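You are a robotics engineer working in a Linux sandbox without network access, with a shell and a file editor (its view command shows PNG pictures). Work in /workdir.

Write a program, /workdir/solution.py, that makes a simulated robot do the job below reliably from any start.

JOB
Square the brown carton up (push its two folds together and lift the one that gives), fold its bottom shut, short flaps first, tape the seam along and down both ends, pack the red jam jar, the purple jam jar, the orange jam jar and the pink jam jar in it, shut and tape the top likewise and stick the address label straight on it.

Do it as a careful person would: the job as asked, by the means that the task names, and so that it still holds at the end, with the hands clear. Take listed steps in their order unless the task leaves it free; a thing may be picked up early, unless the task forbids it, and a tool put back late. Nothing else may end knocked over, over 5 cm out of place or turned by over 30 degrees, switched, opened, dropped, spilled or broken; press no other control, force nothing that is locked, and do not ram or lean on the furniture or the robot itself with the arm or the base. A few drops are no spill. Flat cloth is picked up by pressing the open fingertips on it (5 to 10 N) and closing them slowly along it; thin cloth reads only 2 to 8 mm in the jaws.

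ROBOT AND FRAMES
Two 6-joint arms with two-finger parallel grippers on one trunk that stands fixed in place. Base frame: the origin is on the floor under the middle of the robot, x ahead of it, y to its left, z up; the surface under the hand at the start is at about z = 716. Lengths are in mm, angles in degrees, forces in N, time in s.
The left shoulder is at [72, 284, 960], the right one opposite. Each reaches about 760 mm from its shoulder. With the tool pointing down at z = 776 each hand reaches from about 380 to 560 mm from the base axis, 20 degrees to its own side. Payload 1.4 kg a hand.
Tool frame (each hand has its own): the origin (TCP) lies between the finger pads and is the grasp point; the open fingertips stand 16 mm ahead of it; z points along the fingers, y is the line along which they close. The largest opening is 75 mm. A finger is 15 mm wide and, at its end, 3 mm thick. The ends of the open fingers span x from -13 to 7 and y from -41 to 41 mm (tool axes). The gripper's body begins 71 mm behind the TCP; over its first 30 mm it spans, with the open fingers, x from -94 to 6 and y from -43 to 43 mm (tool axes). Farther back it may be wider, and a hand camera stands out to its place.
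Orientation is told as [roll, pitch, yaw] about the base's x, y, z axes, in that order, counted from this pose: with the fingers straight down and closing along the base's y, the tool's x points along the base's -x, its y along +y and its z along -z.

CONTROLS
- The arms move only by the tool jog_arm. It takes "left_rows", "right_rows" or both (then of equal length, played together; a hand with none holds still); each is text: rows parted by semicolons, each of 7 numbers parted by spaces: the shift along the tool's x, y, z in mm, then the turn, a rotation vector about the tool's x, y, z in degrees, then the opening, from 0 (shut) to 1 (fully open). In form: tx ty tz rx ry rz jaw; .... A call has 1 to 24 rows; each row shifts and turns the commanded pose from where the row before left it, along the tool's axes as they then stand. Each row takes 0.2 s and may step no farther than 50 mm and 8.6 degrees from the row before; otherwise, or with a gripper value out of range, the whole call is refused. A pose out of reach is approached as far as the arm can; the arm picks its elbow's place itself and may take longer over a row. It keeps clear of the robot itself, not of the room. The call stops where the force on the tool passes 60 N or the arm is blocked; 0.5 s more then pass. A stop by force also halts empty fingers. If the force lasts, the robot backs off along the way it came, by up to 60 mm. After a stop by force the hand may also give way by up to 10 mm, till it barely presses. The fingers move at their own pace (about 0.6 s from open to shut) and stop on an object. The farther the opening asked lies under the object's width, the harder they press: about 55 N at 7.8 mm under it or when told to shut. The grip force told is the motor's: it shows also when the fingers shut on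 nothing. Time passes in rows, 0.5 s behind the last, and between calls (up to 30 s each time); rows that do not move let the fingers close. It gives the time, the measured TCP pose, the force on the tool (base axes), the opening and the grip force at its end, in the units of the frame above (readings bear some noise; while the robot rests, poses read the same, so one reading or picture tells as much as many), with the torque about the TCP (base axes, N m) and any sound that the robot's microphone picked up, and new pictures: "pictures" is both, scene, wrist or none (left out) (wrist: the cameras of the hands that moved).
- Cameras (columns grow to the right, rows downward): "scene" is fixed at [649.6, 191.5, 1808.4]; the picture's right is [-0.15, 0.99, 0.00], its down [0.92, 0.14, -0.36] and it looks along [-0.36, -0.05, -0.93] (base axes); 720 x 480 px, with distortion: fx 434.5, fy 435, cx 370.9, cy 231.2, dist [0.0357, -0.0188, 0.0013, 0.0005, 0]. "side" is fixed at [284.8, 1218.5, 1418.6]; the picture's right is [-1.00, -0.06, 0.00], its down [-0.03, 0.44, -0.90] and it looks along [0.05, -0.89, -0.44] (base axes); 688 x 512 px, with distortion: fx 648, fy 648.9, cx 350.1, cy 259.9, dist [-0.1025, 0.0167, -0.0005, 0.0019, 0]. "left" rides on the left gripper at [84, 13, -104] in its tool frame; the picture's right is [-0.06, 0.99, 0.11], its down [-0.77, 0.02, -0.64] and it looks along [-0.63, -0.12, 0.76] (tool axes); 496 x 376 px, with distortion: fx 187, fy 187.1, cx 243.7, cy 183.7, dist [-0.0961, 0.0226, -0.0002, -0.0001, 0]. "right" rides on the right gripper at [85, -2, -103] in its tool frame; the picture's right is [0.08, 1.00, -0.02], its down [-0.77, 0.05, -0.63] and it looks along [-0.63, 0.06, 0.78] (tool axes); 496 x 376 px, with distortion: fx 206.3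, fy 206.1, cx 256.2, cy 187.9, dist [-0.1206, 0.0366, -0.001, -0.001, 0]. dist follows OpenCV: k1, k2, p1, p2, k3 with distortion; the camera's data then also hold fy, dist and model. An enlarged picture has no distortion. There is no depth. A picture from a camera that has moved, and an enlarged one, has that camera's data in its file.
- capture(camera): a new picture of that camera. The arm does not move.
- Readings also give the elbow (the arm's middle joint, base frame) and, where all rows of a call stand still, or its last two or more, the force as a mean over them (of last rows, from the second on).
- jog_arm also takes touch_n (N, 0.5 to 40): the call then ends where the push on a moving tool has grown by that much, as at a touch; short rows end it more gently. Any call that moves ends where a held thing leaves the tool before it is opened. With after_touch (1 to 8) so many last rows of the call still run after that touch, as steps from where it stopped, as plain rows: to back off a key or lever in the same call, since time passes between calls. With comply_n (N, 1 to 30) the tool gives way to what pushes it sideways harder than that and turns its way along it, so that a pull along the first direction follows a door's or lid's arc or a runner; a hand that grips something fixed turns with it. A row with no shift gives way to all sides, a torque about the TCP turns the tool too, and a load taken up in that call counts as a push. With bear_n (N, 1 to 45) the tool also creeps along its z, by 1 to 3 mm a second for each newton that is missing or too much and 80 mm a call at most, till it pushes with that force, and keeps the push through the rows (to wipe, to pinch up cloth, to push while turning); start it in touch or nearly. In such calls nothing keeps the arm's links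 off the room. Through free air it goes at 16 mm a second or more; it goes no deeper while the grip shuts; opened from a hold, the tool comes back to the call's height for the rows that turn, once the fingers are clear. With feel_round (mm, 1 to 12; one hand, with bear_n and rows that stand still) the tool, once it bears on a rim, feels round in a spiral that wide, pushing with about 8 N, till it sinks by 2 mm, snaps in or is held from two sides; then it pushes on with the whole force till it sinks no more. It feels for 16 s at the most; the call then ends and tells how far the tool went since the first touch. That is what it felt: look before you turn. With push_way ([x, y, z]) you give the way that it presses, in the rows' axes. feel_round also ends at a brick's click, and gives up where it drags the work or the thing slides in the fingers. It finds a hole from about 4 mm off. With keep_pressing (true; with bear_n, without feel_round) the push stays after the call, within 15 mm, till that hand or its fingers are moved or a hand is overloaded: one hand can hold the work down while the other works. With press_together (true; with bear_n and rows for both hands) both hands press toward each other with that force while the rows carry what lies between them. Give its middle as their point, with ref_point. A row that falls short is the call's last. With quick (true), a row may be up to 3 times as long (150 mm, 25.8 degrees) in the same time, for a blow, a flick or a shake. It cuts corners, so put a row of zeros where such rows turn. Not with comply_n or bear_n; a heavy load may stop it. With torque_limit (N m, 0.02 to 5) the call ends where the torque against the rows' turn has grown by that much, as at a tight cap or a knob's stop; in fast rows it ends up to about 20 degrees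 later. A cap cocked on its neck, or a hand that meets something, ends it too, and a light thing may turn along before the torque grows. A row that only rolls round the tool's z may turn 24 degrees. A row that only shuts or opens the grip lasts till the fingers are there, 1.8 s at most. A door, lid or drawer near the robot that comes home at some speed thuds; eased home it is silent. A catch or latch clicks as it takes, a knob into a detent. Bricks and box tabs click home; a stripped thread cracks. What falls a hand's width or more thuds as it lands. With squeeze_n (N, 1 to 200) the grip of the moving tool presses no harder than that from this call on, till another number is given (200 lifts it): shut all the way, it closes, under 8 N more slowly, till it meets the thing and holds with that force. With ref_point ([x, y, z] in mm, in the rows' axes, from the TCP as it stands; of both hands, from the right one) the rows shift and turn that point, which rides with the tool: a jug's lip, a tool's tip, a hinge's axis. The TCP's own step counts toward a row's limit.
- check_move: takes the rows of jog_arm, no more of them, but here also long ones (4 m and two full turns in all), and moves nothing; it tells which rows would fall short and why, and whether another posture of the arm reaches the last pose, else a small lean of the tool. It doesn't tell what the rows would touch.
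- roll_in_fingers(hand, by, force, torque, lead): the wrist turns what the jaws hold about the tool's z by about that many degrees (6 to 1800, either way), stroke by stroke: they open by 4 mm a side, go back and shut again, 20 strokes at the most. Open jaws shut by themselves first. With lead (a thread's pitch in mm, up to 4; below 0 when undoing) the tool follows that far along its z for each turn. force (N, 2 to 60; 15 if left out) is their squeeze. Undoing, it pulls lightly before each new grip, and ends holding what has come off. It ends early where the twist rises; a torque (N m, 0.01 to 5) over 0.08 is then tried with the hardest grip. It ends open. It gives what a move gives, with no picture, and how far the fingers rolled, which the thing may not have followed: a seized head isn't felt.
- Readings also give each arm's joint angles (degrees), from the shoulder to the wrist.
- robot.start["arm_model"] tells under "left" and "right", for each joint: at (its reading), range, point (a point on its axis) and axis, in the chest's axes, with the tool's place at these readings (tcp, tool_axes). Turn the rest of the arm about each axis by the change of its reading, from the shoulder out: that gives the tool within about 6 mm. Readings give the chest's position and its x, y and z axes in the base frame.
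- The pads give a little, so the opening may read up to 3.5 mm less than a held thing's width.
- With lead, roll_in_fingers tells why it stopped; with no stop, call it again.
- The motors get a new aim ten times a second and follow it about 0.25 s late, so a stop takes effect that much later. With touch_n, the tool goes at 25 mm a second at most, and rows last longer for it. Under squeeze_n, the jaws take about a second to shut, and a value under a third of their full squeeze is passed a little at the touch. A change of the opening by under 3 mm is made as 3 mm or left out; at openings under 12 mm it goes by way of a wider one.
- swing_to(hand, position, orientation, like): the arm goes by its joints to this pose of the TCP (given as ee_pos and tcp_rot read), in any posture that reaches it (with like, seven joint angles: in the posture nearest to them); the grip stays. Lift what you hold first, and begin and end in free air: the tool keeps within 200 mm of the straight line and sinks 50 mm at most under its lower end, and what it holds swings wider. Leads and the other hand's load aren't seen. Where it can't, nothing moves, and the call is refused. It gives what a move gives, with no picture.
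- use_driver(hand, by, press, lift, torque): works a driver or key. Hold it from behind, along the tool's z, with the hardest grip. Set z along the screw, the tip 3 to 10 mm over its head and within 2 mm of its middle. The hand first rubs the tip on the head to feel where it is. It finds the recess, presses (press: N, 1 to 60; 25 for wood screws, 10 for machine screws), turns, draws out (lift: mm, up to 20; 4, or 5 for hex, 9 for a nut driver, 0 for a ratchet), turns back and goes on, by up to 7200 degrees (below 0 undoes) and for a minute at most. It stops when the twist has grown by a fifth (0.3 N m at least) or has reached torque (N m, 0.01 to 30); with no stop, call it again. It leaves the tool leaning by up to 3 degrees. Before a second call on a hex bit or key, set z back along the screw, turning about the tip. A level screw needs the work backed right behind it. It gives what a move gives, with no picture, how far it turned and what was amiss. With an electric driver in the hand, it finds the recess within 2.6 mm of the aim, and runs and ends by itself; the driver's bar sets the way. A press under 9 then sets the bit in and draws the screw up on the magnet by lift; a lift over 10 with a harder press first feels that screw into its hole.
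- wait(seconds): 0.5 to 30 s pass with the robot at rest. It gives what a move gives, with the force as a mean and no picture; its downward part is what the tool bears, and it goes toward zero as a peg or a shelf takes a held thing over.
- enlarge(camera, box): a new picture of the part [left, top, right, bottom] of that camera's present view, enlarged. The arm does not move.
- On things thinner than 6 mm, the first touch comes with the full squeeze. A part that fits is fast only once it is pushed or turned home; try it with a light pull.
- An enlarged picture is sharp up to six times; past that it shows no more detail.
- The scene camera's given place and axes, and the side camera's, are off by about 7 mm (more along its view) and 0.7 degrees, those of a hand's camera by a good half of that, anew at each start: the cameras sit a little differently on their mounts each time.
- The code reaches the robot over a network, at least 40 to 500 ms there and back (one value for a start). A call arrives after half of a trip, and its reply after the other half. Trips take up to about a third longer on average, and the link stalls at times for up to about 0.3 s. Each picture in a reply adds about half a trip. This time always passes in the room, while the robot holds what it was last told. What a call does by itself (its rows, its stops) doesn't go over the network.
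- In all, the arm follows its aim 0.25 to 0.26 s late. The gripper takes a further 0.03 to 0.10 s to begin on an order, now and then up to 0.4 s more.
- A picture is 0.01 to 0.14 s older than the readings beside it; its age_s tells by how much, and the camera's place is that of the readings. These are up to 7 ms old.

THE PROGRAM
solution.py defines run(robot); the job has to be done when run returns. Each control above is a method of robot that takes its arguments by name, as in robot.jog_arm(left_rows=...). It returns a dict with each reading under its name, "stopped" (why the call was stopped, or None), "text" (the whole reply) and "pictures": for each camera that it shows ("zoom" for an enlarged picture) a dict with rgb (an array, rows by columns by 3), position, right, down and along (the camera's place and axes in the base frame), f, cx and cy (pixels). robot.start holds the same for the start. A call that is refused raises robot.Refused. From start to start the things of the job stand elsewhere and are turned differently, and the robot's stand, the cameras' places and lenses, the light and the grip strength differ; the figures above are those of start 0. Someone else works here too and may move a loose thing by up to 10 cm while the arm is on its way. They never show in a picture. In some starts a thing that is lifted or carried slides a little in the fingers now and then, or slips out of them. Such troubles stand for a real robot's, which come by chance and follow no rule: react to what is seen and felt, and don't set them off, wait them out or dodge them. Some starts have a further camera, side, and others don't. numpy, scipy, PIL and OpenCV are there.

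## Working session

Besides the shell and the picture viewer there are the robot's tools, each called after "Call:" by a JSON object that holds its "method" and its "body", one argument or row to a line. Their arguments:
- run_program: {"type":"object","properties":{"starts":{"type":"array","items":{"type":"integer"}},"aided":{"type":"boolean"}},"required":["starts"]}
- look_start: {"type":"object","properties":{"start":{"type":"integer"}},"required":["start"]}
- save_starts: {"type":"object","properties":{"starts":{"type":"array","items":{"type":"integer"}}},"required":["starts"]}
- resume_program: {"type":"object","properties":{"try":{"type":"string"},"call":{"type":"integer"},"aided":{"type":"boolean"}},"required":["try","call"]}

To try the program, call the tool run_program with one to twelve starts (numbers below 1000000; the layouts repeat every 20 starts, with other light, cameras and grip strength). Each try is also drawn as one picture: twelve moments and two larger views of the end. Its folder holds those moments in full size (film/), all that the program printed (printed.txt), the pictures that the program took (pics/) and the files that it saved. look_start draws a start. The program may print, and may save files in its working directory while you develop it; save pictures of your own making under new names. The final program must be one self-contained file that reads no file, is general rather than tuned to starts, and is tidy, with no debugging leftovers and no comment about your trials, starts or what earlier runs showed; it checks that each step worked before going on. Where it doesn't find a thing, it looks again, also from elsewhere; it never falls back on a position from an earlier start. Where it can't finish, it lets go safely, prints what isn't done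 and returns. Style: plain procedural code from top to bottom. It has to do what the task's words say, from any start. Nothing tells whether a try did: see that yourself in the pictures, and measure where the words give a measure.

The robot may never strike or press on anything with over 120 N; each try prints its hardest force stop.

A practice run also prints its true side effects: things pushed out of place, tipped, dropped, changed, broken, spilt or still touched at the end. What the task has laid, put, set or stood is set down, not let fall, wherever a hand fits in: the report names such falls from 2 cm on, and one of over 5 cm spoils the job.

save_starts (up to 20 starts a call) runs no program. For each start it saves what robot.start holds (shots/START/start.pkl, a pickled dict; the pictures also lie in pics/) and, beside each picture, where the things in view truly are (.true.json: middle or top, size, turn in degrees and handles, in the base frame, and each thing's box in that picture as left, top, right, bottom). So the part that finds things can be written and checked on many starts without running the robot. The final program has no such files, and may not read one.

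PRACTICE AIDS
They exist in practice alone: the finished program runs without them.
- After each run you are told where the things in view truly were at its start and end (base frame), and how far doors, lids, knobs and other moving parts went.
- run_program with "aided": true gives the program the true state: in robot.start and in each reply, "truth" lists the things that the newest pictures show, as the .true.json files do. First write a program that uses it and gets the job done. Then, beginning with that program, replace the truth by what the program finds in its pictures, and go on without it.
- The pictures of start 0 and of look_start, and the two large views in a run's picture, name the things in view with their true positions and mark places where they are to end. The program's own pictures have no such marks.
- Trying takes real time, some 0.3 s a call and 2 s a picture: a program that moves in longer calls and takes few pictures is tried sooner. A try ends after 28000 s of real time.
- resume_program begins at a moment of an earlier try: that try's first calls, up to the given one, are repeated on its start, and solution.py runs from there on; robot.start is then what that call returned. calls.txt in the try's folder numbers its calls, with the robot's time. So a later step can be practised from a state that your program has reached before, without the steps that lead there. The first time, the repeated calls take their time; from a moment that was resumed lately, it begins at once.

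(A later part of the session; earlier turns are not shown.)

Call:
{"method": "run_program", "body": {
  "starts": [32,34,38,40],
  "aided": true
}}

```text
start 32: the program ran to its end; ended at 1169 s after 612 calls; force stops 0; side effects: none; picture: runs/087_start32/film.png
truly, at the start (base frame, mm): brown carton middle [437.0, -86.0, 714.0], turned -87.0 degrees; jam jar middle [433.0, -513.0, 749.0], turned -130.0 degrees; brown carton inside top [395.0, -88.0, 791.0], turned -87.0 degrees; jam jar middle [431.0, -449.0, 749.0], turned 111.0 degrees; jam jar middle [372.0, -431.0, 749.0], turned -137.0 degrees; jam jar middle [351.0, -510.0, 749.0], turned 84.0 degrees; address label middle [445.0, 341.0, 787.0], turned -98.0 degrees; jar tray middle [390.0, -479.0, 718.0], turned -93.0 degrees; label feeder middle [471.0, 337.0, 750.0], turned -98.0 degrees; brown carton back bottom flap middle [358.0, -240.0, 723.0], turned to 0.0 degrees (shut 90.0, open 0.0); brown carton back wall middle [445.0, -236.0, 723.0], turned to 178.0 degrees (shut 90.0, open 0.0); brown carton back top flap middle [531.0, -231.0, 723.0], turned to 0.0 degrees (shut 90.0, open 0.0); red tape gun middle [473.0, 167.0, 741.0], turned -3.0 degrees; brown carton front bottom flap middle [350.0, -91.0, 714.0], turned to 0.0 degrees (shut 90.0, open 0.0); brown carton left bottom flap middle [353.0, -65.0, 721.0], turned to 0.0 degrees (shut 90.0, open 0.0); brown carton left wall middle [435.0, -61.0, 721.0], turned to 2.0 degrees (shut 90.0, open 0.0)
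truly, at the end (base frame, mm): brown carton middle [459.0, -110.0, 762.0], turned -151.0 degrees; jam jar middle [447.0, 7.0, 751.0], turned -132.0 degrees; brown carton inside top [422.0, -43.0, 720.0], turned -151.0 degrees; jam jar middle [480.0, -50.0, 751.0], turned -131.0 degrees; jam jar middle [365.0, -30.0, 751.0], turned 138.0 degrees; jam jar middle [402.0, -94.0, 751.0], turned -158.0 degrees; address label middle [412.0, -26.0, 815.0], turned 118.0 degrees; hand towel middle [260.0, -885.0, 873.0], its own corners [[100.0, -1107.0, 873.0], [399.0, -1114.0, 873.0], [413.0, -671.0, 873.0], [114.0, -664.0, 873.0]], 100% lying open; soap bar drawer middle [292.0, -822.0, 768.0], slid to 0.0 (shut 0.0, open 270.0)
truly, parts that move: brown carton back bottom flap turns from 90 (shut) to 0 (open) degrees: 0 at the start, -76.7 to 90.3 on the way, 90 at the end; brown carton back wall turns from 90 (shut) to 0 (open) degrees: 178 at the start, 45 to 178 on the way, 87.7 at the end; brown carton back top flap turns from 90 (shut) to 0 (open) degrees: 0 at the start, -0.6 to 90.3 on the way, 90.1 at the end; brown carton front bottom flap turns from 90 (shut) to 0 (open) degrees: 0 at the start, -0.1 to 90.3 on the way, 90 at the end; brown carton left bottom flap turns from 90 (shut) to 0 (open) degrees: 0 at the start, -3.3 to 101.5 on the way, 89.7 at the end; brown carton left wall turns from 90 (shut) to 0 (open) degrees: 2 at the start, 2 to 135 on the way, 92.3 at the end; soap bar drawer slides from 0 (shut) to 270 (open) mm: 0 at the start, 0 to 0 on the way, 0 at the end; brown carton left top flap turns from 90 (shut) to 0 (open) degrees: 0 at the start, -1.4 to 102 on the way, 89.7 at the end
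The carton is packed, taped and labelled.

start 34: the program ran to its end; ended at 880 s after 451 calls; force stops 0; side effects: none; picture: runs/087_start34/film.png
truly, at the start (base frame, mm): brown carton middle [450.0, 0.0, 717.0], turned -75.0 degrees; jam jar middle [528.0, -445.0, 753.0], turned 168.0 degrees; brown carton inside top [409.0, -10.0, 794.0], turned -75.0 degrees; jam jar middle [460.0, -366.0, 753.0], turned -82.0 degrees; jam jar middle [366.0, -404.0, 753.0], turned -10.0 degrees; jam jar middle [414.0, -466.0, 753.0], turned -165.0 degrees; address label middle [540.0, 400.0, 790.0], turned -119.0 degrees; label feeder middle [563.0, 387.0, 753.0], turned -119.0 degrees; red tape gun middle [476.0, 210.0, 744.0], turned 16.0 degrees; hand towel middle [360.0, -872.0, 876.0], its own corners [[221.0, -1107.0, 876.0], [519.0, -1088.0, 876.0], [495.0, -646.0, 876.0], [196.0, -665.0, 876.0]], 100% lying open; soap bar drawer middle [387.0, -807.0, 771.0], slid to 0.0 (shut 0.0, open 270.0); jar tray middle [447.0, -422.0, 721.0], turned -161.0 degrees; piston middle [566.0, 416.0, 564.0], turned -89.0 degrees
truly, at the end (base frame, mm): brown carton middle [482.0, -66.0, 765.0], turned -149.0 degrees; jam jar middle [528.0, -445.0, 753.0], turned 168.0 degrees; brown carton inside top [443.0, 0.0, 723.0], turned -149.0 degrees; jam jar middle [460.0, -366.0, 753.0], turned -82.0 degrees; jam jar middle [366.0, -404.0, 753.0], turned -10.0 degrees; jam jar middle [414.0, -466.0, 753.0], turned -165.0 degrees; address label middle [540.0, 400.0, 790.0], turned -119.0 degrees; jar tray middle [447.0, -422.0, 721.0], turned -161.0 degrees; brown carton back top flap middle [401.0, 63.0, 851.0], turned to 1.4 degrees (shut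 90.0, open 0.0); brown carton front top flap middle [481.0, -65.0, 851.0], turned to 1.5 degrees (shut 90.0, open 0.0); red tape gun middle [362.0, 434.0, 744.0], turned -45.0 degrees; brown carton left top flap middle [529.0, 51.0, 848.0], turned to 0.2 degrees (shut 90.0, open 0.0); soap bar drawer middle [387.0, -807.0, 771.0], slid to 0.0 (shut 0.0, open 270.0); moth block drawer middle [711.0, -800.0, 771.0], slid to 0.0 (shut 0.0, open 270.0)
truly, parts that move: soap bar drawer slides from 0 (shut) to 270 (open) mm: 0 at the start, 0 to 0 on the way, 0 at the end; brown carton back bottom flap turns from 90 (shut) to 0 (open) degrees: 0 at the start, -80.2 to 90.3 on the way, 90.2 at the end; brown carton left wall turns from 90 (shut) to 0 (open) degrees: 2 at the start, 2 to 135 on the way, 88.7 at the end; brown carton left bottom flap turns from 90 (shut) to 0 (open) degrees: 0 at the start, -3.3 to 98.4 on the way, 89.9 at the end; brown carton left top flap turns from 90 (shut) to 0 (open) degrees: 0 at the start, -0.5 to 0.6 on the way, 0.2 at the end; brown carton back wall turns from 90 (shut) to 0 (open) degrees: 178 at the start, 45 to 178 on the way, 91.3 at the end; brown carton front bottom flap turns from 90 (shut) to 0 (open) degrees: 0 at the start, -0.1 to 90.3 on the way, 90.2 at the end; brown carton front top flap turns from 90 (shut) to 0 (open) degrees: 0 at the start, -6.2 to 3.5 on the way, 1.5 at the end
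Could not pack the red jam jar: the jar does not stay in its place.
Could not pack the red jam jar: the jar does not stay in its place.
Could not pack the red jam jar: the jar does not stay in its place.
Not done: pack the red jam jar, pack the purple jam jar, pack the orange jam jar, pack the pink jam jar, shut and tape the top, put the tape gun back, stick the label on.

start 38: the program ran to its end; ended at 579 s after 262 calls; force stops 0; side effects: none; picture: runs/087_start38/film.png
truly, at the start (base frame, mm): jam jar middle [416.0, -338.0, 752.0], turned -123.0 degrees; brown carton inside top [389.0, 114.0, 792.0], turned -111.0 degrees; jam jar middle [388.0, -271.0, 752.0], turned -77.0 degrees; jam jar middle [461.0, -255.0, 752.0], turned -79.0 degrees; jam jar middle [513.0, -317.0, 752.0], turned -17.0 degrees; address label middle [495.0, 429.0, 789.0], turned -59.0 degrees; hand towel middle [301.0, -788.0, 874.0], its own corners [[158.0, -1021.0, 874.0], [457.0, -1006.0, 874.0], [439.0, -564.0, 874.0], [140.0, -578.0, 874.0]], 100% lying open; soap bar drawer middle [329.0, -723.0, 769.0], slid to 0.0 (shut 0.0, open 270.0); red tape gun middle [420.0, 277.0, 742.0], turned 2.0 degrees; label feeder middle [517.0, 443.0, 751.0], turned -59.0 degrees; jar tray middle [438.0, -301.0, 720.0], turned -67.0 degrees; brown carton left bottom flap middle [360.0, 152.0, 722.0], turned to 0.0 degrees (shut 90.0, open 0.0); brown carton front bottom flap middle [347.0, 130.0, 715.0], turned to 0.0 degrees (shut 90.0, open 0.0); moth block drawer middle [653.0, -721.0, 769.0], slid to 0.0 (shut 0.0, open 270.0); brown carton left wall middle [437.0, 122.0, 722.0], turned to 2.0 degrees (shut 90.0, open 0.0)
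truly, at the end (base frame, mm): brown carton middle [289.0, 247.0, 837.0], turned -133.0 degrees; jam jar middle [416.0, -338.0, 752.0], turned -123.0 degrees; brown carton inside top [346.0, 195.0, 879.0], turned -133.0 degrees; jam jar middle [388.0, -271.0, 752.0], turned -77.0 degrees; jam jar middle [461.0, -255.0, 752.0], turned -79.0 degrees; jam jar middle [513.0, -317.0, 752.0], turned -17.0 degrees; address label middle [495.0, 429.0, 789.0], turned -59.0 degrees; brown carton front bottom flap middle [288.0, 248.0, 923.0], turned to -1.4 degrees (shut 90.0, open 0.0); brown carton right bottom flap middle [296.0, 142.0, 907.0], turned to 47.4 degrees (shut 90.0, open 0.0); brown carton back bottom flap middle [401.0, 146.0, 923.0], turned to 4.6 degrees (shut 90.0, open 0.0); brown carton left bottom flap middle [392.0, 245.0, 897.0], turned to 64.9 degrees (shut 90.0, open 0.0); brown carton right wall middle [278.0, 121.0, 837.0], turned to 90.6 degrees (shut 90.0, open 0.0); brown carton back wall middle [404.0, 144.0, 837.0], turned to 89.4 degrees (shut 90.0, open 0.0); brown carton left wall middle [415.0, 271.0, 837.0], turned to 90.6 degrees (shut 90.0, open 0.0); brown carton right top flap middle [277.0, 120.0, 754.0], turned to -0.7 degrees (shut 90.0, open 0.0); brown carton back top flap middle [408.0, 140.0, 751.0], turned to -9.1 degrees (shut 90.0, open 0.0)
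truly, parts that move: soap bar drawer slides from 0 (shut) to 270 (open) mm: 0 at the start, 0 to 0 on the way, 0 at the end; brown carton left bottom flap turns from 90 (shut) to 0 (open) degrees: 0 at the start, -0.2 to 103.9 on the way, 64.9 at the end; brown carton front bottom flap turns from 90 (shut) to 0 (open) degrees: 0 at the start, -5.4 to 0.3 on the way, -1.4 at the end; moth block drawer slides from 0 (shut) to 270 (open) mm: 0 at the start, 0 to 0 on the way, 0 at the end; brown carton left wall turns from 90 (shut) to 0 (open) degrees: 2 at the start, 2 to 92.5 on the way, 90.6 at the end; brown carton left top flap turns from 90 (shut) to 0 (open) degrees: 0 at the start, -0.2 to 2.2 on the way, 1.4 at the end; brown carton back bottom flap turns from 90 (shut) to 0 (open) degrees: 0 at the start, -72.7 to 43 on the way, 4.6 at the end; brown carton right bottom flap turns from 90 (shut) to 0 (open) degrees: -0 at the start, -1.6 to 100.7 on the way, 47.4 at the end
Could not shut and tape the bottom: the long flaps do not lie flat.
Could not shut and tape the bottom: the long flaps do not lie flat.
Could not shut and tape the bottom: the carton was not found.
Not done: shut and tape the bottom, turn the carton over, set the carton straight, pack the red jam jar, pack the purple jam jar, pack the orange jam jar, pack the pink jam jar, shut and tape the top, put the tape gun back, stick the label on.

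start 40: the program ran to its end; ended at 1123 s after 571 calls; force stops 0; side effects: none; picture: runs/087_start40/film.png
truly, at the start (base frame, mm): brown carton middle [369.0, 43.0, 718.0], turned -121.0 degrees; jam jar middle [200.0, -473.0, 756.0], turned 165.0 degrees; brown carton inside top [333.0, 65.0, 794.0], turned -121.0 degrees; jam jar middle [276.0, -470.0, 756.0], turned 31.0 degrees; jam jar middle [204.0, -359.0, 756.0], turned -46.0 degrees; jam jar middle [297.0, -369.0, 756.0], turned 140.0 degrees; address label middle [305.0, 418.0, 791.0], turned -88.0 degrees; label feeder middle [331.0, 419.0, 753.0], turned -88.0 degrees; red tape gun middle [331.0, 262.0, 745.0], turned -4.0 degrees; jar tray middle [259.0, -417.0, 721.0], turned 173.0 degrees; brown carton left bottom flap middle [311.0, 107.0, 724.0], turned to 0.0 degrees (shut 90.0, open 0.0); brown carton front bottom flap middle [295.0, 88.0, 718.0], turned to 0.0 degrees (shut 90.0, open 0.0); brown carton right top flap middle [350.0, -149.0, 720.0], turned to -0.0 degrees (shut 90.0, open 0.0); brown carton left wall middle [382.0, 65.0, 724.0], turned to 2.0 degrees (shut 90.0, open 0.0); brown carton back top flap middle [366.0, -130.0, 727.0], turned to 0.0 degrees (shut 90.0, open 0.0); brown carton right wall middle [279.0, -107.0, 720.0], turned to 2.0 degrees (shut 90.0, open 0.0)
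truly, at the end (base frame, mm): brown carton middle [451.0, -50.0, 766.0], turned -140.0 degrees; brown carton inside top [402.0, 9.0, 724.0], turned -140.0 degrees; jam jar middle [453.0, 19.0, 759.0], turned 163.0 degrees; jam jar middle [346.0, 7.0, 759.0], turned -92.0 degrees; jam jar middle [386.0, -42.0, 759.0], turned -54.0 degrees; address label middle [305.0, 418.0, 791.0], turned -88.0 degrees; brown carton right top flap middle [354.0, -32.0, 810.0], turned to 90.0 degrees (shut 90.0, open 0.0); brown carton left top flap middle [451.0, 51.0, 810.0], turned to 90.0 degrees (shut 90.0, open 0.0); brown carton back top flap middle [378.0, 40.0, 814.0], turned to 90.3 degrees (shut 90.0, open 0.0); brown carton front top flap middle [427.0, -20.0, 814.0], turned to 90.1 degrees (shut 90.0, open 0.0); brown carton right wall middle [325.0, -56.0, 766.0], turned to 90.5 degrees (shut 90.0, open 0.0); brown carton left wall middle [480.0, 75.0, 766.0], turned to 90.5 degrees (shut 90.0, open 0.0); brown carton back wall middle [354.0, 69.0, 766.0], turned to 89.5 degrees (shut 90.0, open 0.0); brown carton left bottom flap middle [451.0, 51.0, 721.0], turned to 89.7 degrees (shut 90.0, open 0.0); brown carton back bottom flap middle [378.0, 40.0, 718.0], turned to 90.0 degrees (shut 90.0, open 0.0); brown carton front bottom flap middle [427.0, -20.0, 718.0], turned to 90.0 degrees (shut 90.0, open 0.0)
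truly, parts that move: brown carton left bottom flap turns from 90 (shut) to 0 (open) degrees: 0 at the start, -3.4 to 96.1 on the way, 89.7 at the end; brown carton front bottom flap turns from 90 (shut) to 0 (open) degrees: 0 at the start, -0.1 to 90.3 on the way, 90 at the end; brown carton right top flap turns from 90 (shut) to 0 (open) degrees: -0 at the start, -2.5 to 96.3 on the way, 90 at the end; brown carton left wall turns from 90 (shut) to 0 (open) degrees: 2 at the start, 2 to 135 on the way, 90.5 at the end; brown carton back top flap turns from 90 (shut) to 0 (open) degrees: 0 at the start, -1.6 to 90.3 on the way, 90.3 at the end; brown carton right wall turns from 90 (shut) to 0 (open) degrees: 2 at the start, 2 to 135 on the way, 90.5 at the end; soap bar drawer slides from 0 (shut) to 270 (open) mm: 0 at the start, 0 to 0 on the way, 0 at the end; moth block drawer slides from 0 (shut) to 270 (open) mm: 0 at the start, 0 to 0 on the way, 0 at the end
Could not shut and tape the top: row 1 (row 1: the arm would meet the other arm; short by 13.0 mm and 5.0 degrees).
The left hand could not be cleared: row 1 (row 1: the arm would meet the other arm; short by 21.0 mm and 6.0 degrees)
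Could not shut and tape the top: no free way for the arm.
Could not shut and tape the top: the flap was missed.
Not done: shut and tape the top, put the tape gun back, stick the label on.
```

View /workdir/runs/087_start32/film.png

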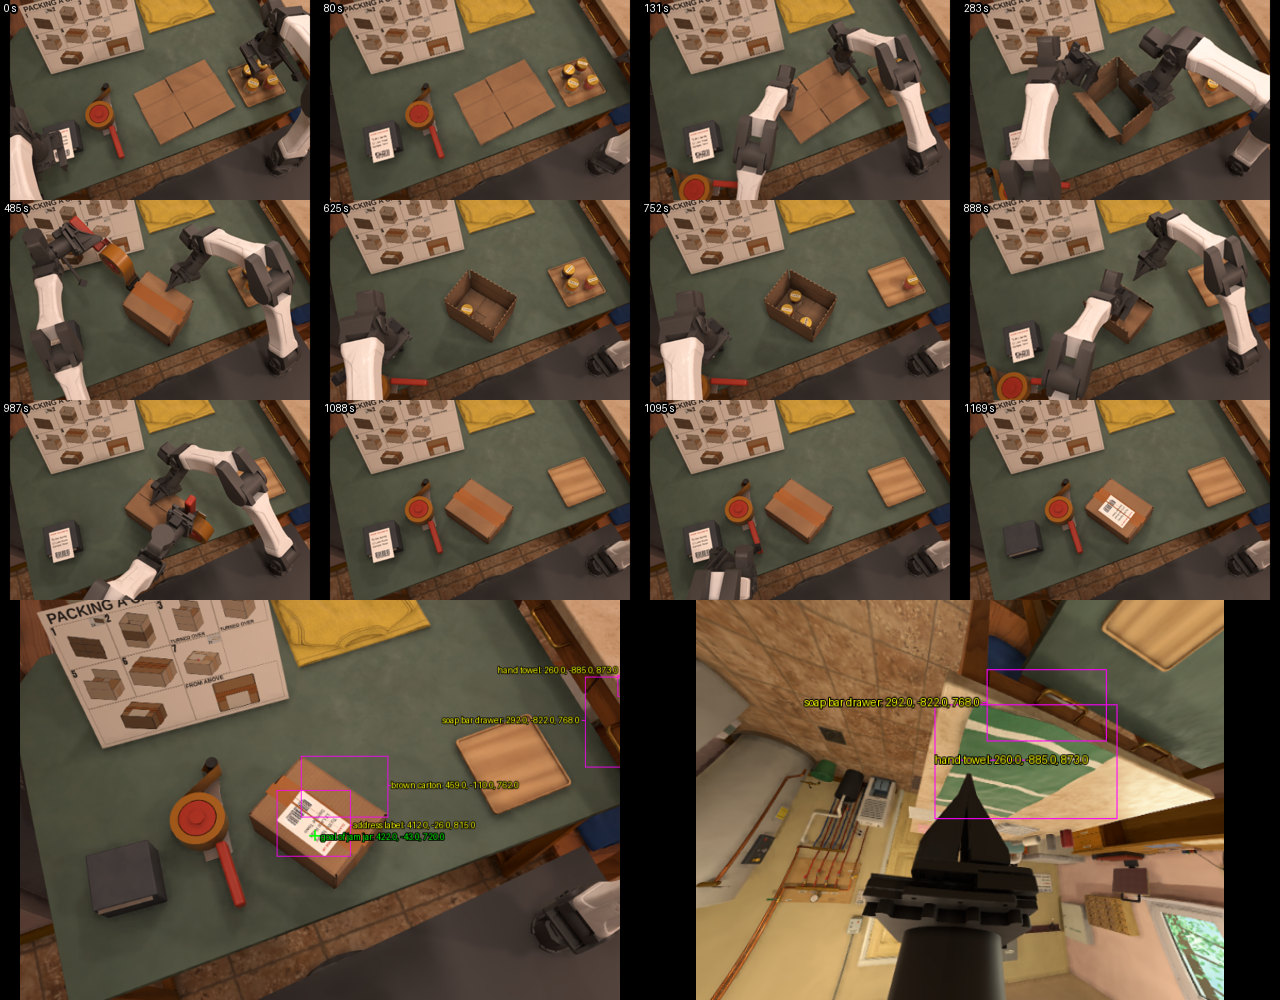

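```bash
cd /workdir && dev/l 087 0 38 | cut -c1-200 | head -120
```

```text
== 38
[0] ===== 0 find the things 0
[59] gun (418.0,276.1,1.9) 0.84 0.91
[60] label (492.0,428.9,31.7) 0.93 1.00
[60] tray (0.95,440.00,-300.00,24.00,196.00)
[61] spot (420,-40,32) 30
[61] park (280,324,80) 30
[61] ===== 1 lay the tape gun ready 125
[66] gun (418.0,276.1,1.9) 0.84 0.91
[71] @ taken gun (424,279,776) y2 t0 in hand (8,1,-2) g21.8 []
[77] @ laid gun (285,334,742) y79 t0 g59.8 []
[77] ===== 2 square the carton up 168
[78] see 1 (427,98,717) y-111 sk2 (0,0,4,0)(0,0,0,0) (0.98) sd0.6 ERR (-1,0,2) y0 sk0 (0,_,4,0)(0,_,_,0)
[78] flat goal (510,140,-90) 30
[80] see 1 (427,98,717) y-111 sk2 (0,0,6,0)(0,0,0,0) (0.97) sd1.0 ERR (-1,-1,1) y0 sk0 (_,0,6,0)(0,0,0,0)
[83] see 1 (528,140,717) y-92 sk2 (0,0,8,0)(0,0,1,0) (1.00) sd0.9 ERR (0,0,2) y0 sk0 (0,0,_,0)(0,0,1,0)
[85] see 1 (528,140,717) y-92 sk2 (0,0,8,0)(0,0,1,0) (1.00) sd0.9 ERR (0,0,2) y0 sk0 (0,0,_,0)(0,0,1,0)
[88] see 1 (512,139,717) y-90 sk2 (0,0,7,0)(0,0,1,0) (1.00) sd1.0 ERR (0,-1,1) y0 sk0 (_,0,7,0)(0,0,1,0)
[90] see 1 (512,140,717) y-90 sk2 (0,0,7,0)(0,0,2,0) (0.98) sd1.0 ERR (0,0,2) y0 sk0 (0,0,7,_)(0,0,2,0)
[95] @ lifted (514,138,716) y-88 sk2 (0,0,-73,_)(0,0,0,0) L(541,69,14) F(0,-2,-22) g0 R(482,-22,100) F(4,0,3) g75
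[97] see 1 (514,138,717) y-88 sk2 (0,0,-34,0)(0,0,2,0) (1.00) sd1.1 ERR (0,0,1) y0 sk0 (0,0,2,0)(0,_,2,0)
[100] see 1 (513,138,717) y-88 sk2 (0,0,-35,0)(0,0,2,0) (0.99) sd0.7 ERR (0,0,2) y0 sk0 (0,0,2,0)(_,0,_,_)
[103] @ pinned (516,137,715) y-88 sk2 (0,0,-36,0)(_,0,_,_) L(398,65,-2) F(1,0,-22) g0 R(425,-118,2) F(0,1,-2) g0
[106] @ opened (517,142,715) y-88 sk80 (0,5,-35,0)(_,0,0,_) L(400,69,-1) F(1,-1,-23) g0 R(414,19,148) F(1,2,0) g0
[109] see 1 (516,143,717) y-87 sk28 (0,0,-31,0)(0,0,2,0) (0.99) sd0.7 ERR (-1,0,2) y0 sk0 (0,-1,4,0)(_,0,2,_)
[111] see 1 (516,143,717) y-87 sk28 (0,0,-30,0)(0,0,2,1) (0.99) sd0.7 ERR (-1,0,2) y0 sk0 (0,-1,5,0)(_,0,2,_)
[113]    ~lean r 14
[116] @ over (520,142,716) y-87 sk135 (0,1,-35,0)(0,0,0,_) L(400,119,-2) F(1,-1,-24) g0 R(495,133,98) F(3,9,-8) g0
[117]    ~lean r 13
[121] see 1 (520,144,717) y-86 sk92 (0,1,-35,0)(0,1,2,1) (0.98) sd2.5 ERR (-1,0,2) y0 sk0 (0,0,0,0)(0,0,2,_)
[121] ===== 3 stand the carton up 373
[121] pinch right 52 15 15
[126] see 1 (520,143,717) y-86 sk92 (0,1,-36,1)(0,1,3,1) (0.97) sd6.3 ERR (0,0,2) y0 sk0 (0,1,-1,1)(0,0,3,_)
[130] see 3 (520,143,717) y-87 sk92 (0,1,-36,1)(0,1,3,1) (0.77,0.77) sd0.9 ERR (0,0,2) y0 sk0 (0,0,-1,1)(_,_,3,1)
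[134] @ pinched (552,107,715) y-106 sk92 (0,-2,-35,0)(_,0,0,_) L(316,216,288) F(0,0,2) g0 R(435,37,82) F(0,0,0) g2
[137] @ stood (380,35,840) y-83 t-92 r71 sk83 (0,10,-35,0)(_,0,0,_) L(316,216,288) F(0,0,2) g0 R(327,-80,224) F(-1,1,-1) g2
[138]    ~lean r 14
[139] ===== 4 shut and tape the bottom 431
[143] see 3 (386,37,840) y27 sk96 (0,0,0,0)(0,0,-33,0) (0.78,0.77) sd0.7 ERR (0,0,2) y0 sk0 (-1,_,0,0)(-1,0,2,-1)
[147] see 3 (386,36,840) y26 sk95 (0,0,0,0)(-1,1,-33,0) (0.82) sd1.2 ERR (0,-1,2) y0 sk-1 (_,0,_,0)(-1,1,2,-1)
[151] @ both (387,38,838) y27 sk97 (_,0,_,0)(0,0,-35,-1) L(504,14,217) F(1,-1,-1) g2 R(324,-82,218) F(0,0,0) g2
[153] @ trued (380,25,838) y30 t89 r0 sk89 (_,0,_,0)(0,0,-35,-1) L(506,15,220) F(0,0,-1) g2 R(332,-94,219) F(0,0,0) g2
[154]    ~lean r 14
[159] see 3 (382,25,840) y29 sk89 (0,0,0,0)(-1,0,-33,-2) (0.80) sd0.7 ERR (1,-1,2) y0 sk0 (-2,_,0,0)(-1,0,2,-1)
[163] see 3 (382,25,840) y30 sk89 (0,0,0,0)(-1,-1,-34,-3) (0.76,0.76) sd0.6 ERR (1,-1,2) y0 sk0 (_,0,_,0)(-1,-1,1,-1)
[168]   fold 24 F5.0 lag -4 (0,1,-35,23) at (1,2,-2) ytrs (-1,0,0,-1) r(-76,-14,109) l(99,10,102) F(4,0,-2) F(-4,-1,-6)
[170]   fold 58 F4.6 lag -2 (0,0,-35,57) at (0,2,-2) ytrs (-1,0,0,-1) r(-48,-13,85) l(100,10,103) F(3,0,-4) F(-2,0,-6)
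[172]   fold 92 F4.2 lag 0 (0,0,-35,91) at (0,2,-2) ytrs (-1,0,0,0) r(-37,-14,49) l(103,11,103) F(1,0,-5) F(0,0,-6)
[176] @ near (384,29,838) y30 sk90 (_,_,1,0)(0,0,-35,82) L(482,8,231) F(0,0,1) g75 R(365,-89,176) F(0,0,-7) g0
[178]   fold 24 F4.5 lag -2 (0,22,-35,88) at (0,3,-2) ytrs (1,0,0,-2) l(82,9,103) r(-72,-14,52) F(-4,0,-1) F(3,1,-5)
[180]   fold 58 F4.3 lag -5 (0,62,-35,88) at (-1,4,-2) ytrs (2,0,0,-2) l(54,8,79) r(-72,-15,52) F(-3,0,-2) F(2,0,-5)
[182]   fold 90 F3.5 lag 4 (0,87,-35,89) at (-1,4,-2) ytrs (2,0,0,-2) l(47,8,56) r(-73,-15,51) F(-1,-1,-4) F(-1,0,-5)
[183] see 1 (374,24,840) y32 sk88 (0,0,0,0)(0,86,-34,90) (0.87) sd1.1 ERR (-1,-1,2) y1 sk0 (-1,_,_,0)(-1,0,1,1)
[183] off -8
[185] see 1 (373,25,840) y33 sk88 (0,0,0,0)(-1,86,-34,90) (0.86) sd1.1 ERR (-1,-1,3) y0 sk0 (-1,_,_,0)(-1,-3,1,0)
[185] off -6
[187] @ short (374,26,837) y32 sk88 (1,0,_,_)(0,95,-35,95) L(415,-26,170) F(-1,0,-5) g75 R(324,-113,284) F(0,0,0) g0
[189] see 2 (375,26,840) y32 sk88 (0,0,0,0)(-1,86,-34,94) (0.81) sd0.7 ERR (1,0,3) y0 sk0 (-1,0,_,_)(-1,-9,2,-1)
[197] @ bent (373,28,837) y32 sk88 (0,0,_,_)(0,96,6,96) L(414,-24,168) F(-1,0,-5) g75 R(346,-136,244) F(-2,-1,2) g38
[197]    ~lean r 8
[200]    ~lean r 9
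[202]   fold 56 F4.0 lag 6 (0,104,43,101) at (0,5,-3) ytrs (0,0,0,-2) r(3,-35,94) l(5,10,40) F(2,3,-4) F(-1,-2,-4)
[202]    !! HANDS 6 / 29 -8
[205] @ out (342,73,837) y35 sk90 (_,_,-3,0)(0,62,6,64) L(359,56,293) F(0,0,0) g0 R(426,-59,170) F(0,2,-5) g0
[208]   fold 24 F6.5 lag -11 (0,62,6,64) at (-5,70,-3) ytrs (0,0,0,0) l(12,-30,118) r(-23,-81,-4) F(0,-1,-1) F(0,0,0)
[210]   fold 58 F5.4 lag -11 (0,62,6,64) at (-5,70,-3) ytrs (0,0,0,0) l(8,-36,71) r(-19,-91,-5) F(0,-1,-1) F(0,0,0)
[212]   fold 88 F3.6 lag -20 (0,80,6,64) at (0,70,-3) ytrs (0,0,0,0) l(1,-38,46) r(-23,-102,-9) F(0,-1,-3) F(0,0,0)
[215] see 1 (336,98,840) y37 sk90 (0,0,0,0)(90,90,90,90) (0.21,0.83) sd1.4 ERR (1,-4,2) y0 sk-1 (_,_,1,0)(90,-9,84,26)
[215]    ~lean r 18
[215]    !! HANDS 38 / 39 -20
[216]    !! HANDS 19 / 20 -20
[217] TROUBLE the long flaps do not lie flat shut_and_tape:2126 fold_flaps:1690
[217]    !! HANDS 0 / 2 -20
[218]    !! HANDS 9 / 16 -24
[220]    !! HANDS 7 / 16 -17
[222]    !! LIMIT right 2 / 18 [22.5 42.8 53.3 82.2 60.9 72.5]
[226] see 3 (327,171,840) y32 sk93 (0,0,0,0)(53,54,53,53) (0.26,0.60) sd0.8 ERR (0,-2,2) y1 sk1 (-1,_,_,0)(53,-7,53,2)
[230] see 3 (324,175,840) y30 sk91 (0,0,0,0)(53,54,53,53) (0.30,0.30) sd1.3 ERR (-3,2,2) y-2 sk-2 (-1,_,0,_)(53,-6,53,2)
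[234] see 3 (327,171,840) y33 sk93 (0,0,0,0)(53,54,55,53) (0.65,0.65) sd0.7 ERR (0,-2,2) y1 sk1 (-1,_,_,0)(53,-7,54,2)
[239]   fold 88 F5.0 lag -9 (-1,62,5,51) at (14,48,-6) ytrs (-2,0,0,0) l(-13,-17,52) r(2,-53,119) F(0,-2,-5) F(3,3,-22)
[242] see 1 (319,203,840) y31 sk89 (0,0,0,0)(90,90,90,90) (0.48,0.79) sd1.7 ERR (9,-16,6) y0 sk0 (-20,_,_,0)(95,16,84,39)
[244] TROUBLE the long flaps do not lie flat shut_and_tape:2126 fold_flaps:1690
[247]    ~lean r 15
[248]    !! HANDS 9 / 10 -16
[248]    !! ARMS 9 / 10 -17
[249]    !! HANDS 0 / 20 -16
[249]    !! ARMS 1 / 20 -21
[253] see 3 (295,241,840) y48 sk90 (0,0,0,0)(53,53,54,53) (0.27,0.38) sd1.4 ERR (6,-6,3) y0 sk1 (-9,_,_,1)(55,-12,49,6)
[257] see 3 (295,241,840) y48 sk90 (0,0,0,0)(53,53,54,53) (0.22,0.38) sd1.4 ERR (6,-6,3) y0 sk1 (-9,_,_,1)(55,-12,49,6)
[258] TROUBLE the carton was not found shut_and_tape:2125 see_standing:1421 see_carton:1274
[259]    ~lean l 25
[261]    ~lean r 26
```

```bash
cd /workdir && grep -h -E "@ short|@ bent|fold 56|@ out" runs/08[3-7]*/log.txt | cut -c1-170 | sed 's/ t90 r-\?0//; s/nan/_/g'
```

```text
[187] @ short (346,35,850) y32 sk91 (1,0,_,_)(-37,95,0,96) L(386,-15,168) F(-1,-1,-5) g75 R(291,-105,284) F(0,-0,0) g0
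[210] @ out (322,75,841) y31 t70 r0 sk92 (_,_,-1,0)(-37,62,1,64) L(312,89,219) F(1,-2,-1) g0 R(387,-71,138) F(-0,1,-1) g0
[180] @ short (345,36,850) y32 sk91 (1,0,_,_)(-37,95,0,96) L(378,-18,168) F(-1,0,-5) g75 R(288,-105,282) F(-0,-0,1) g0
[187] @ bent (344,38,850) y31 sk91 (2,0,_,_)(-37,96,46,96) L(378,-17,167) F(-1,0,-5) g74 R(347,-102,203) F(8,1,-7) g3
[195]   fold 56 F4.0 lag 8 (-37,103,46,101) at (2,4,-2) ytrs (0,-0,-0,1) r(-2,-35,94) l(2,12,40) F(2,5,-4) F(-1,-2,-4)
[198] @ out (343,39,850) y32 sk91 (_,_,0,0)(-37,90,90,90) L(308,94,224) F(0,-1,-1) g0 R(391,-45,179) F(-0,1,-7) g0
[180] @ short (346,34,850) y32 sk90 (1,_,1,_)(-37,94,0,95) L(379,-21,169) F(-0,0,-5) g75 R(290,-106,283) F(-0,0,0) g0
[187] @ bent (345,36,850) y31 sk90 (1,_,1,_)(-37,97,46,97) L(378,-19,166) F(-0,0,-5) g74 R(350,-104,203) F(6,0,-6) g3
[195]   fold 56 F4.0 lag 8 (-37,101,47,100) at (2,4,-2) ytrs (0,-0,-0,0) r(-3,-35,94) l(-1,12,41) F(1,4,-4) F(-0,-2,-5)
[198] @ out (344,38,850) y31 sk90 (_,_,0,0)(-37,90,89,90) L(313,87,217) F(0,-1,-1) g0 R(393,-47,179) F(-0,2,-7) g0
[178] @ short (381,25,836) y30 sk88 (1,_,1,_)(-36,94,0,95) L(420,-32,170) F(-1,0,-5) g75 R(323,-113,281) F(-1,-0,1) g0
[188] @ bent (379,27,836) y30 sk88 (1,_,1,_)(-36,95,18,95) L(418,-30,169) F(-1,-0,-5) g75 R(343,-135,242) F(-2,-1,1) g38
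[193]   fold 56 F4.0 lag 5 (-36,104,46,102) at (1,7,-2) ytrs (0,-0,0,-2) r(0,-37,92) l(4,7,39) F(0,3,-4) F(-1,-1,-4)
[196] @ out (376,30,836) y29 sk88 (_,_,1,-0)(-36,90,90,90) L(350,82,275) F(0,-0,0) g0 R(429,-55,179) F(-0,0,-6) g0
[315] @ out (46,32,-12)t0 z6 g61.8 F (-0,-0,1)
[350] @ out (45,33,-12)t0 z5 (48,-34,-12)t0 z6 g61.8 F (-0,-0,0)
[385] @ out (44,34,-13)t0 z5 (46,-32,-13)t0 z5 (-45,40,-13)t0 z5 g61.8 F (-0,-0,1)
[412] @ out (43,34,-12)t0 z5 (45,-32,-12)t0 z5 (-46,40,-12)t0 z5 (-46,-34,-12)t0 z5 g61.4 F (-0,-0,1)
[465] @ short (389,26,762) y30 sk92 (90,90,90,_)(1,93,1,94) L(426,-33,97) F(-0,-1,-6) g75 R(327,-114,208) F(0,-0,-0) g0
[474] @ bent (389,27,762) y29 sk92 (90,90,90,_)(1,93,19,94) L(426,-32,97) F(-0,-1,-6) g75 R(346,-136,167) F(-0,-0,-0) g38
[479]   fold 56 F4.0 lag 3 (1,102,49,99) at (1,3,-0) ytrs (-0,0,0,2) r(0,-36,89) l(7,7,42) F(1,4,-4) F(-1,-1,-4)
[482] @ out (389,27,762) y29 sk92 (_,_,90,90)(1,90,90,90) L(371,52,218) F(-0,0,1) g0 R(436,-62,105) F(-1,2,-7) g0
[178] @ short (398,66,839) y33 sk91 (2,1,_,_)(-39,95,0,95) L(435,11,170) F(-1,-0,-5) g75 R(346,-75,283) F(-0,-0,1) g0
[187] @ bent (398,66,839) y33 sk91 (1,1,_,_)(-39,94,19,95) L(436,11,170) F(-1,0,-5) g75 R(365,-99,242) F(-1,-1,1) g38
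[192]   fold 56 F4.0 lag 5 (-39,100,47,98) at (2,2,-1) ytrs (0,-0,-0,1) r(-0,-35,91) l(4,10,43) F(2,4,-4) F(-0,-2,-5)
[195] @ out (396,68,839) y33 sk91 (_,_,-1,-0)(-39,90,90,90) L(358,122,272) F(-0,0,1) g0 R(449,-16,180) F(1,2,-7) g0
[187] @ short (374,26,837) y32 sk88 (1,-0,_,_)(0,95,-35,95) L(415,-26,170) F(-1,-0,-5) g75 R(324,-113,284) F(-0,-0,0) g0
[197] @ bent (373,28,837) y32 sk88 (0,-0,_,_)(0,96,6,96) L(414,-24,168) F(-1,-0,-5) g75 R(346,-136,244) F(-2,-1,2) g38
[202]   fold 56 F4.0 lag 6 (0,104,43,101) at (-0,5,-3) ytrs (-0,0,-0,-2) r(3,-35,94) l(5,10,40) F(2,3,-4) F(-1,-2,-4)
[205] @ out (342,73,837) y35 sk90 (_,_,-3,0)(0,62,6,64) L(359,56,293) F(0,0,0) g0 R(426,-59,170) F(0,2,-5) g0
[191] @ short (353,80,840) y39 sk90 (1,1,_,_)(-34,91,0,92) L(401,30,172) F(-1,-0,-6) g75 R(316,-62,282) F(-0,0,0) g0
[201] @ bent (351,83,840) y39 sk89 (2,_,0,_)(-34,93,19,93) L(398,33,171) F(-0,-0,-6) g75 R(338,-82,241) F(1,1,-1) g38
[206]   fold 56 F4.0 lag 5 (-34,98,45,96) at (-0,6,-2) ytrs (0,-0,-0,-1) r(0,-36,94) l(4,7,45) F(1,3,-4) F(-1,-2,-5)
[209] @ out (345,90,839) y40 sk89 (_,_,1,-1)(-34,90,86,89) L(313,132,279) F(1,-1,-1) g0 R(408,14,181) F(1,-1,-6) g0
[325] @ out (45,37,-11)t0 z6 g66.1 F (0,0,1)
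[359] @ out (45,36,-11)t0 z6 (47,-28,-11)t0 z6 g65.3 F (0,0,0)
[397] @ out (43,37,-11)t0 z6 (44,-28,-11)t0 z6 (-45,34,-11)t0 z6 g65.9 F (-0,0,1)
[423] @ out (44,37,-11)t0 z6 (45,-28,-11)t0 z6 (-45,32,-11)t0 z6 (-46,-32,-11)t0 z6 g65.9 F (-0,0,1)
[454] @ short (354,69,766) y40 sk91 (90,90,_,_)(-2,91,2,92) L(396,20,98) F(-0,-1,-6) g75 R(318,-76,209) F(-1,-1,2) g0
[463] @ bent (354,69,766) y40 sk91 (90,90,_,_)(-2,91,19,92) L(395,20,98) F(-0,-1,-6) g75 R(343,-95,166) F(-6,-2,4) g38
[468]   fold 56 F4.0 lag 6 (-2,97,47,96) at (-0,-1,-2) ytrs (-0,-0,0,1) r(2,-35,91) l(2,12,45) F(1,5,-4) F(-0,-2,-5)
[471] @ out (354,69,766) y40 sk91 (_,90,90,_)(-2,90,90,90) L(328,96,221) F(0,-1,-0) g0 R(417,-6,104) F(-1,2,-7) g0
```

```bash
cd /workdir && grep -n -E "=====" runs/087_start34/log.txt runs/087_start40/log.txt | cut -d: -f3- | tr '\n' ';'; echo; awk '/===== 7/{f=1} f' runs/087_start34/log.txt | head -24 | cut -c1-200; awk '/===== 11/{f=1} f' runs/087_start40/log.txt | sed 's/ t90 r-\?0//; s/nan/_/g'| head -50 | cut -c1-200
```

```text
[0] ===== 0 find the things 0;[61] ===== 1 lay the tape gun ready 111;[77] ===== 2 square the carton up 153;[118] ===== 3 stand the carton up 332;[130] ===== 4 shut and tape the bottom 367;[253] ===== 5 turn the carton over 776;[271] ===== 6 set the carton straight 831;[295] ===== 7 pack the red jam jar 872;[0] ===== 0 find the things 0;[61] ===== 1 lay the tape gun ready 120;[87] ===== 2 square the carton up 182;[133] ===== 3 stand the carton up 421;[145] ===== 4 shut and tape the bottom 455;[270] ===== 5 turn the carton over 896;[288] ===== 6 set the carton straight 955;[292] ===== 7 pack the red jam jar 962;[326] ===== 8 pack the purple jam jar 1059;[360] ===== 9 pack the orange jam jar 1159;[398] ===== 10 pack the pink jam jar 1264;[424] ===== 11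 shut and tape the top 1335;
[295] ===== 7 pack the red jam jar 872
[297] tray (0.95,448.00,-420.00,18.00,204.00)
[298] lid  0.80 (527.0,-441.0,789.9,23.0) #0 ERR (-1,4,5)
[298] lid  0.77 (459.0,-364.0,789.9,22.5) #1 ERR (-1,2,5)
[298] lid  0.71 (414.0,-464.0,789.9,23.0) #3 ERR (0,2,5)
[298] lid  0.71 (365.0,-402.0,789.9,22.5) #2 ERR (-1,2,5)
[298] lid  0.80 (528.0,-443.0,786.0,23.0) #0 ERR (0,2,1)
[298] lid  0.77 (460.0,-365.0,786.0,22.5) #1 ERR (0,1,1)
[298] lid  0.71 (414.0,-464.0,786.0,24.5) #3 ERR (0,2,1)
[298] lid  0.70 (366.0,-403.0,786.0,23.0) #2 ERR (0,1,1)
[305] jams (528,-443)(90,18,-57)81 (460,-365)(40,-8,-84)81 (414,-464)(56,6,-10)81 (366,-403)(71,75,-47)81 (3.84,4.18)
[305] grasp (60,0,0) 21
[307] LID 0.81 (527.0,-428.0,786.0,24.0) #0 ERR (-1,17,1)
[309] tray (0.95,448.00,-420.00,18.00,204.00)
[310] lid  0.80 (527.0,-441.0,789.9,23.0) #0 ERR (-1,4,5)
[310] lid  0.77 (459.0,-364.0,789.9,22.5) #1 ERR (-1,2,5)
[310] lid  0.72 (414.0,-464.0,789.9,23.0) #3 ERR (0,2,5)
[310] lid  0.69 (365.0,-402.0,789.9,22.5) #2 ERR (-1,2,5)
[310] lid  0.81 (528.0,-443.0,786.0,23.0) #0 ERR (0,2,1)
[310] lid  0.78 (460.0,-365.0,786.0,23.0) #1 ERR (0,1,1)
[310] lid  0.71 (415.0,-465.0,786.0,23.5) #3 ERR (1,1,1)
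[310] lid  0.68 (366.0,-403.0,786.0,23.0) #2 ERR (0,1,1)
[317] jams (528,-443)(92,17,-56)81 (460,-365)(40,-6,-72)81 (415,-465)(76,-0,-11)81 (366,-403)(71,76,-45)81 (3.96,4.27)
[317] grasp (60,0,0) 21
[424] ===== 11 shut and tape the top 1335
[428] see 3 (352,69,769) y40 sk91 (90,90,90,90)(-1,-2,2,-2) (0.89) sd0.7 ERR (-1,1,3) y-0 t0 r0 sk0 (-0,_,_,0)(1,-0,1,-1)
[432] see 3 (353,70,769) y40 sk91 (90,90,90,90)(1,-1,1,-2) (0.87) sd0.8 ERR (-0,2,3) y-0 t-0 r-0 sk0 (_,0,_,0)(2,0,-0,-1)
[437]   fold 24 F5.0 lag -5 (-2,0,2,25) at (-0,-1,-3) ytrs (0,0,-0,1) r(-77,-10,109) l(98,9,105) F(3,1,-1) F(-4,-0,-6)
[439]   fold 58 F4.5 lag -4 (-2,1,2,58) at (-0,-2,-3) ytrs (0,0,-0,1) r(-49,-10,84) l(99,10,105) F(2,0,-2) F(-2,-0,-6)
[441]   fold 92 F3.7 lag -3 (-2,1,2,93) at (-0,-2,-3) ytrs (0,-0,0,1) r(-40,-9,47) l(102,11,105) F(1,0,-4) F(-0,-0,-6)
[445] @ near (354,69,766) y40 sk91 (_,_,90,90)(-2,0,2,85) L(455,67,162) F(-0,0,0) g75 R(354,-46,101) F(-1,-0,-5) g0
[447]   fold 24 F4.5 lag -7 (-2,26,2,88) at (-1,-2,-3) ytrs (0,-0,0,1) l(75,11,105) r(-72,-10,52) F(-4,0,-1) F(2,1,-4)
[449]   fold 58 F3.8 lag 2 (-2,52,2,89) at (-0,-2,-3) ytrs (0,-0,0,1) l(54,12,88) r(-72,-11,51) F(-3,-1,-4) F(-0,0,-3)
[451]   fold 90 F4.1 lag 2 (-2,87,2,89) at (-1,-2,-3) ytrs (0,0,-0,1) l(41,12,55) r(-73,-11,50) F(-0,-1,-5) F(-3,0,-2)
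[452] see 1 (353,70,769) y40 t89 r0 sk91 (90,90,90,90)(-0,88,1,90) (0.94) sd1.9 ERR (-1,2,3) y-0 t-1 r0 sk0 (0,_,_,0)(1,1,-1,1)
[452] off -1
[454] @ short (354,69,766) y40 sk91 (90,90,_,_)(-2,91,2,92) L(396,20,98) F(-0,-1,-6) g75 R(318,-76,209) F(-1,-1,2) g0
[456] see 2 (353,70,768) y40 sk90 (90,90,90,90)(-3,88,2,90) (0.93) sd1.0 ERR (-1,1,2) y-0 t0 r0 sk-0 (0,0,_,_)(-1,-3,0,-2)
[463] @ bent (354,69,766) y40 sk91 (90,90,_,_)(-2,91,19,92) L(395,20,98) F(-0,-1,-6) g75 R(343,-95,166) F(-6,-2,4) g38
[466]    ~lean r 11
[468]   fold 56 F4.0 lag 6 (-2,97,47,96) at (-0,-1,-2) ytrs (-0,-0,0,1) r(2,-35,91) l(2,12,45) F(1,5,-4) F(-0,-2,-5)
[468]    !! HANDS 5 / 28 -9
[471] @ out (354,69,766) y40 sk91 (_,90,90,_)(-2,90,90,90) L(328,96,221) F(0,-1,-0) g0 R(417,-6,104) F(-1,2,-7) g0
[474]   fold 24 F6.5 lag 4 (22,90,90,90) at (-0,-1,-2) ytrs (-0,-0,0,1) l(0,55,111) r(1,-19,53) F(-0,-6,-3) F(1,7,-14)
[476]   fold 58 F6.9 lag 3 (55,90,90,90) at (-0,-1,-2) ytrs (-0,-0,0,1) l(0,27,88) r(1,-20,53) F(-0,-4,-6) F(1,5,-14)
[478]   fold 88 F7.4 lag 2 (83,90,90,90) at (-0,-1,-2) ytrs (-0,-0,0,1) l(1,17,59) r(1,-21,53) F(0,1,-6) F(1,2,-14)
[481] see 1 (352,71,768) y40 t91 r0 sk90 (90,90,90,90)(90,90,90,90) (0.96) sd1.9 ERR (-2,2,2) y-0 t1 r0 sk-0 (0,_,0,_)(-0,0,-0,0)
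[486] @ held (354,69,766) y40 sk91 (90,90,90,_)(90,90,88,90) L(350,72,173) F(-1,1,1) g0 R(417,37,101) F(0,1,-15) g0
[487] see 1 (352,70,768) y40 sk90 (90,90,90,90)(90,90,90,90) (1.00) sd1.4 ERR (-2,1,2) y0 t0 r-0 sk-1 (0,0,0,_)(-0,0,2,0)
[493] gun (489.2,371.2,71.8) 0.93 0.90
[499] @ taken gun (487,370,778) y72 t0 in hand (-1,3,-2) g21.8 ['snap']
[501]    lag (-2,-3,3)
[502]    lag (-2,-2,2)
[503]    >> heard: rip
[503]    lag (-7,-4,4)
[504] @ press gun (-149,-1,146) y-14 t88 carton (-7,-2,-2) y-0 in hand (6,5,2) roller (-116,4,3) F (4,-1,-0) R (22,10,50) g21.8 ['snap', 'rip']
[504]    !! ARMS 12 / 14 5
[505]    >> heard: snap, rip, rip
[505]    lag (-1,5,-2)
[505]    !! ARMS 0 / 25 6
[506]    >> heard: rip, rip, rip
[506]    lag (-2,0,0)
[507] @ half gun (-35,-2,211) y-1 t90 carton (-7,-2,-2) y-0 in hand (3,1,2) roller (-23,-0,62) F (0,-0,-6) R (22,10,50) g21.8 ['rip', 'rip', 'rip']
[507]    !! HANDS 4 / 26 -12
[508]    >> heard: rip
[509]    >> heard: snap
[515] @ laid gun (487,370,745) y73 t0 g59.8 ['rip', 'rip', 'rip', 'snap']
[516] see 1 (352,70,768) y40 sk90 (90,90,90,90)(90,90,90,90) (0.99) sd1.2 ERR (-2,1,2) y-0 t-1 r0 sk-1 (0,0,_,_)(-0,0,-0,0)
[522] gun (489.1,371.1,72.2) 0.92 0.91
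[528] @ taken gun (486,370,780) y73 t0 in hand (-2,3,-1) g21.9 ['rip', 'rip', 'rip', 'snap']
[530]    lag (-5,-1,4)
[531]    lag (0,2,-2)
[532]    lag (-5,-0,1)
[533]    >> heard: rip
```

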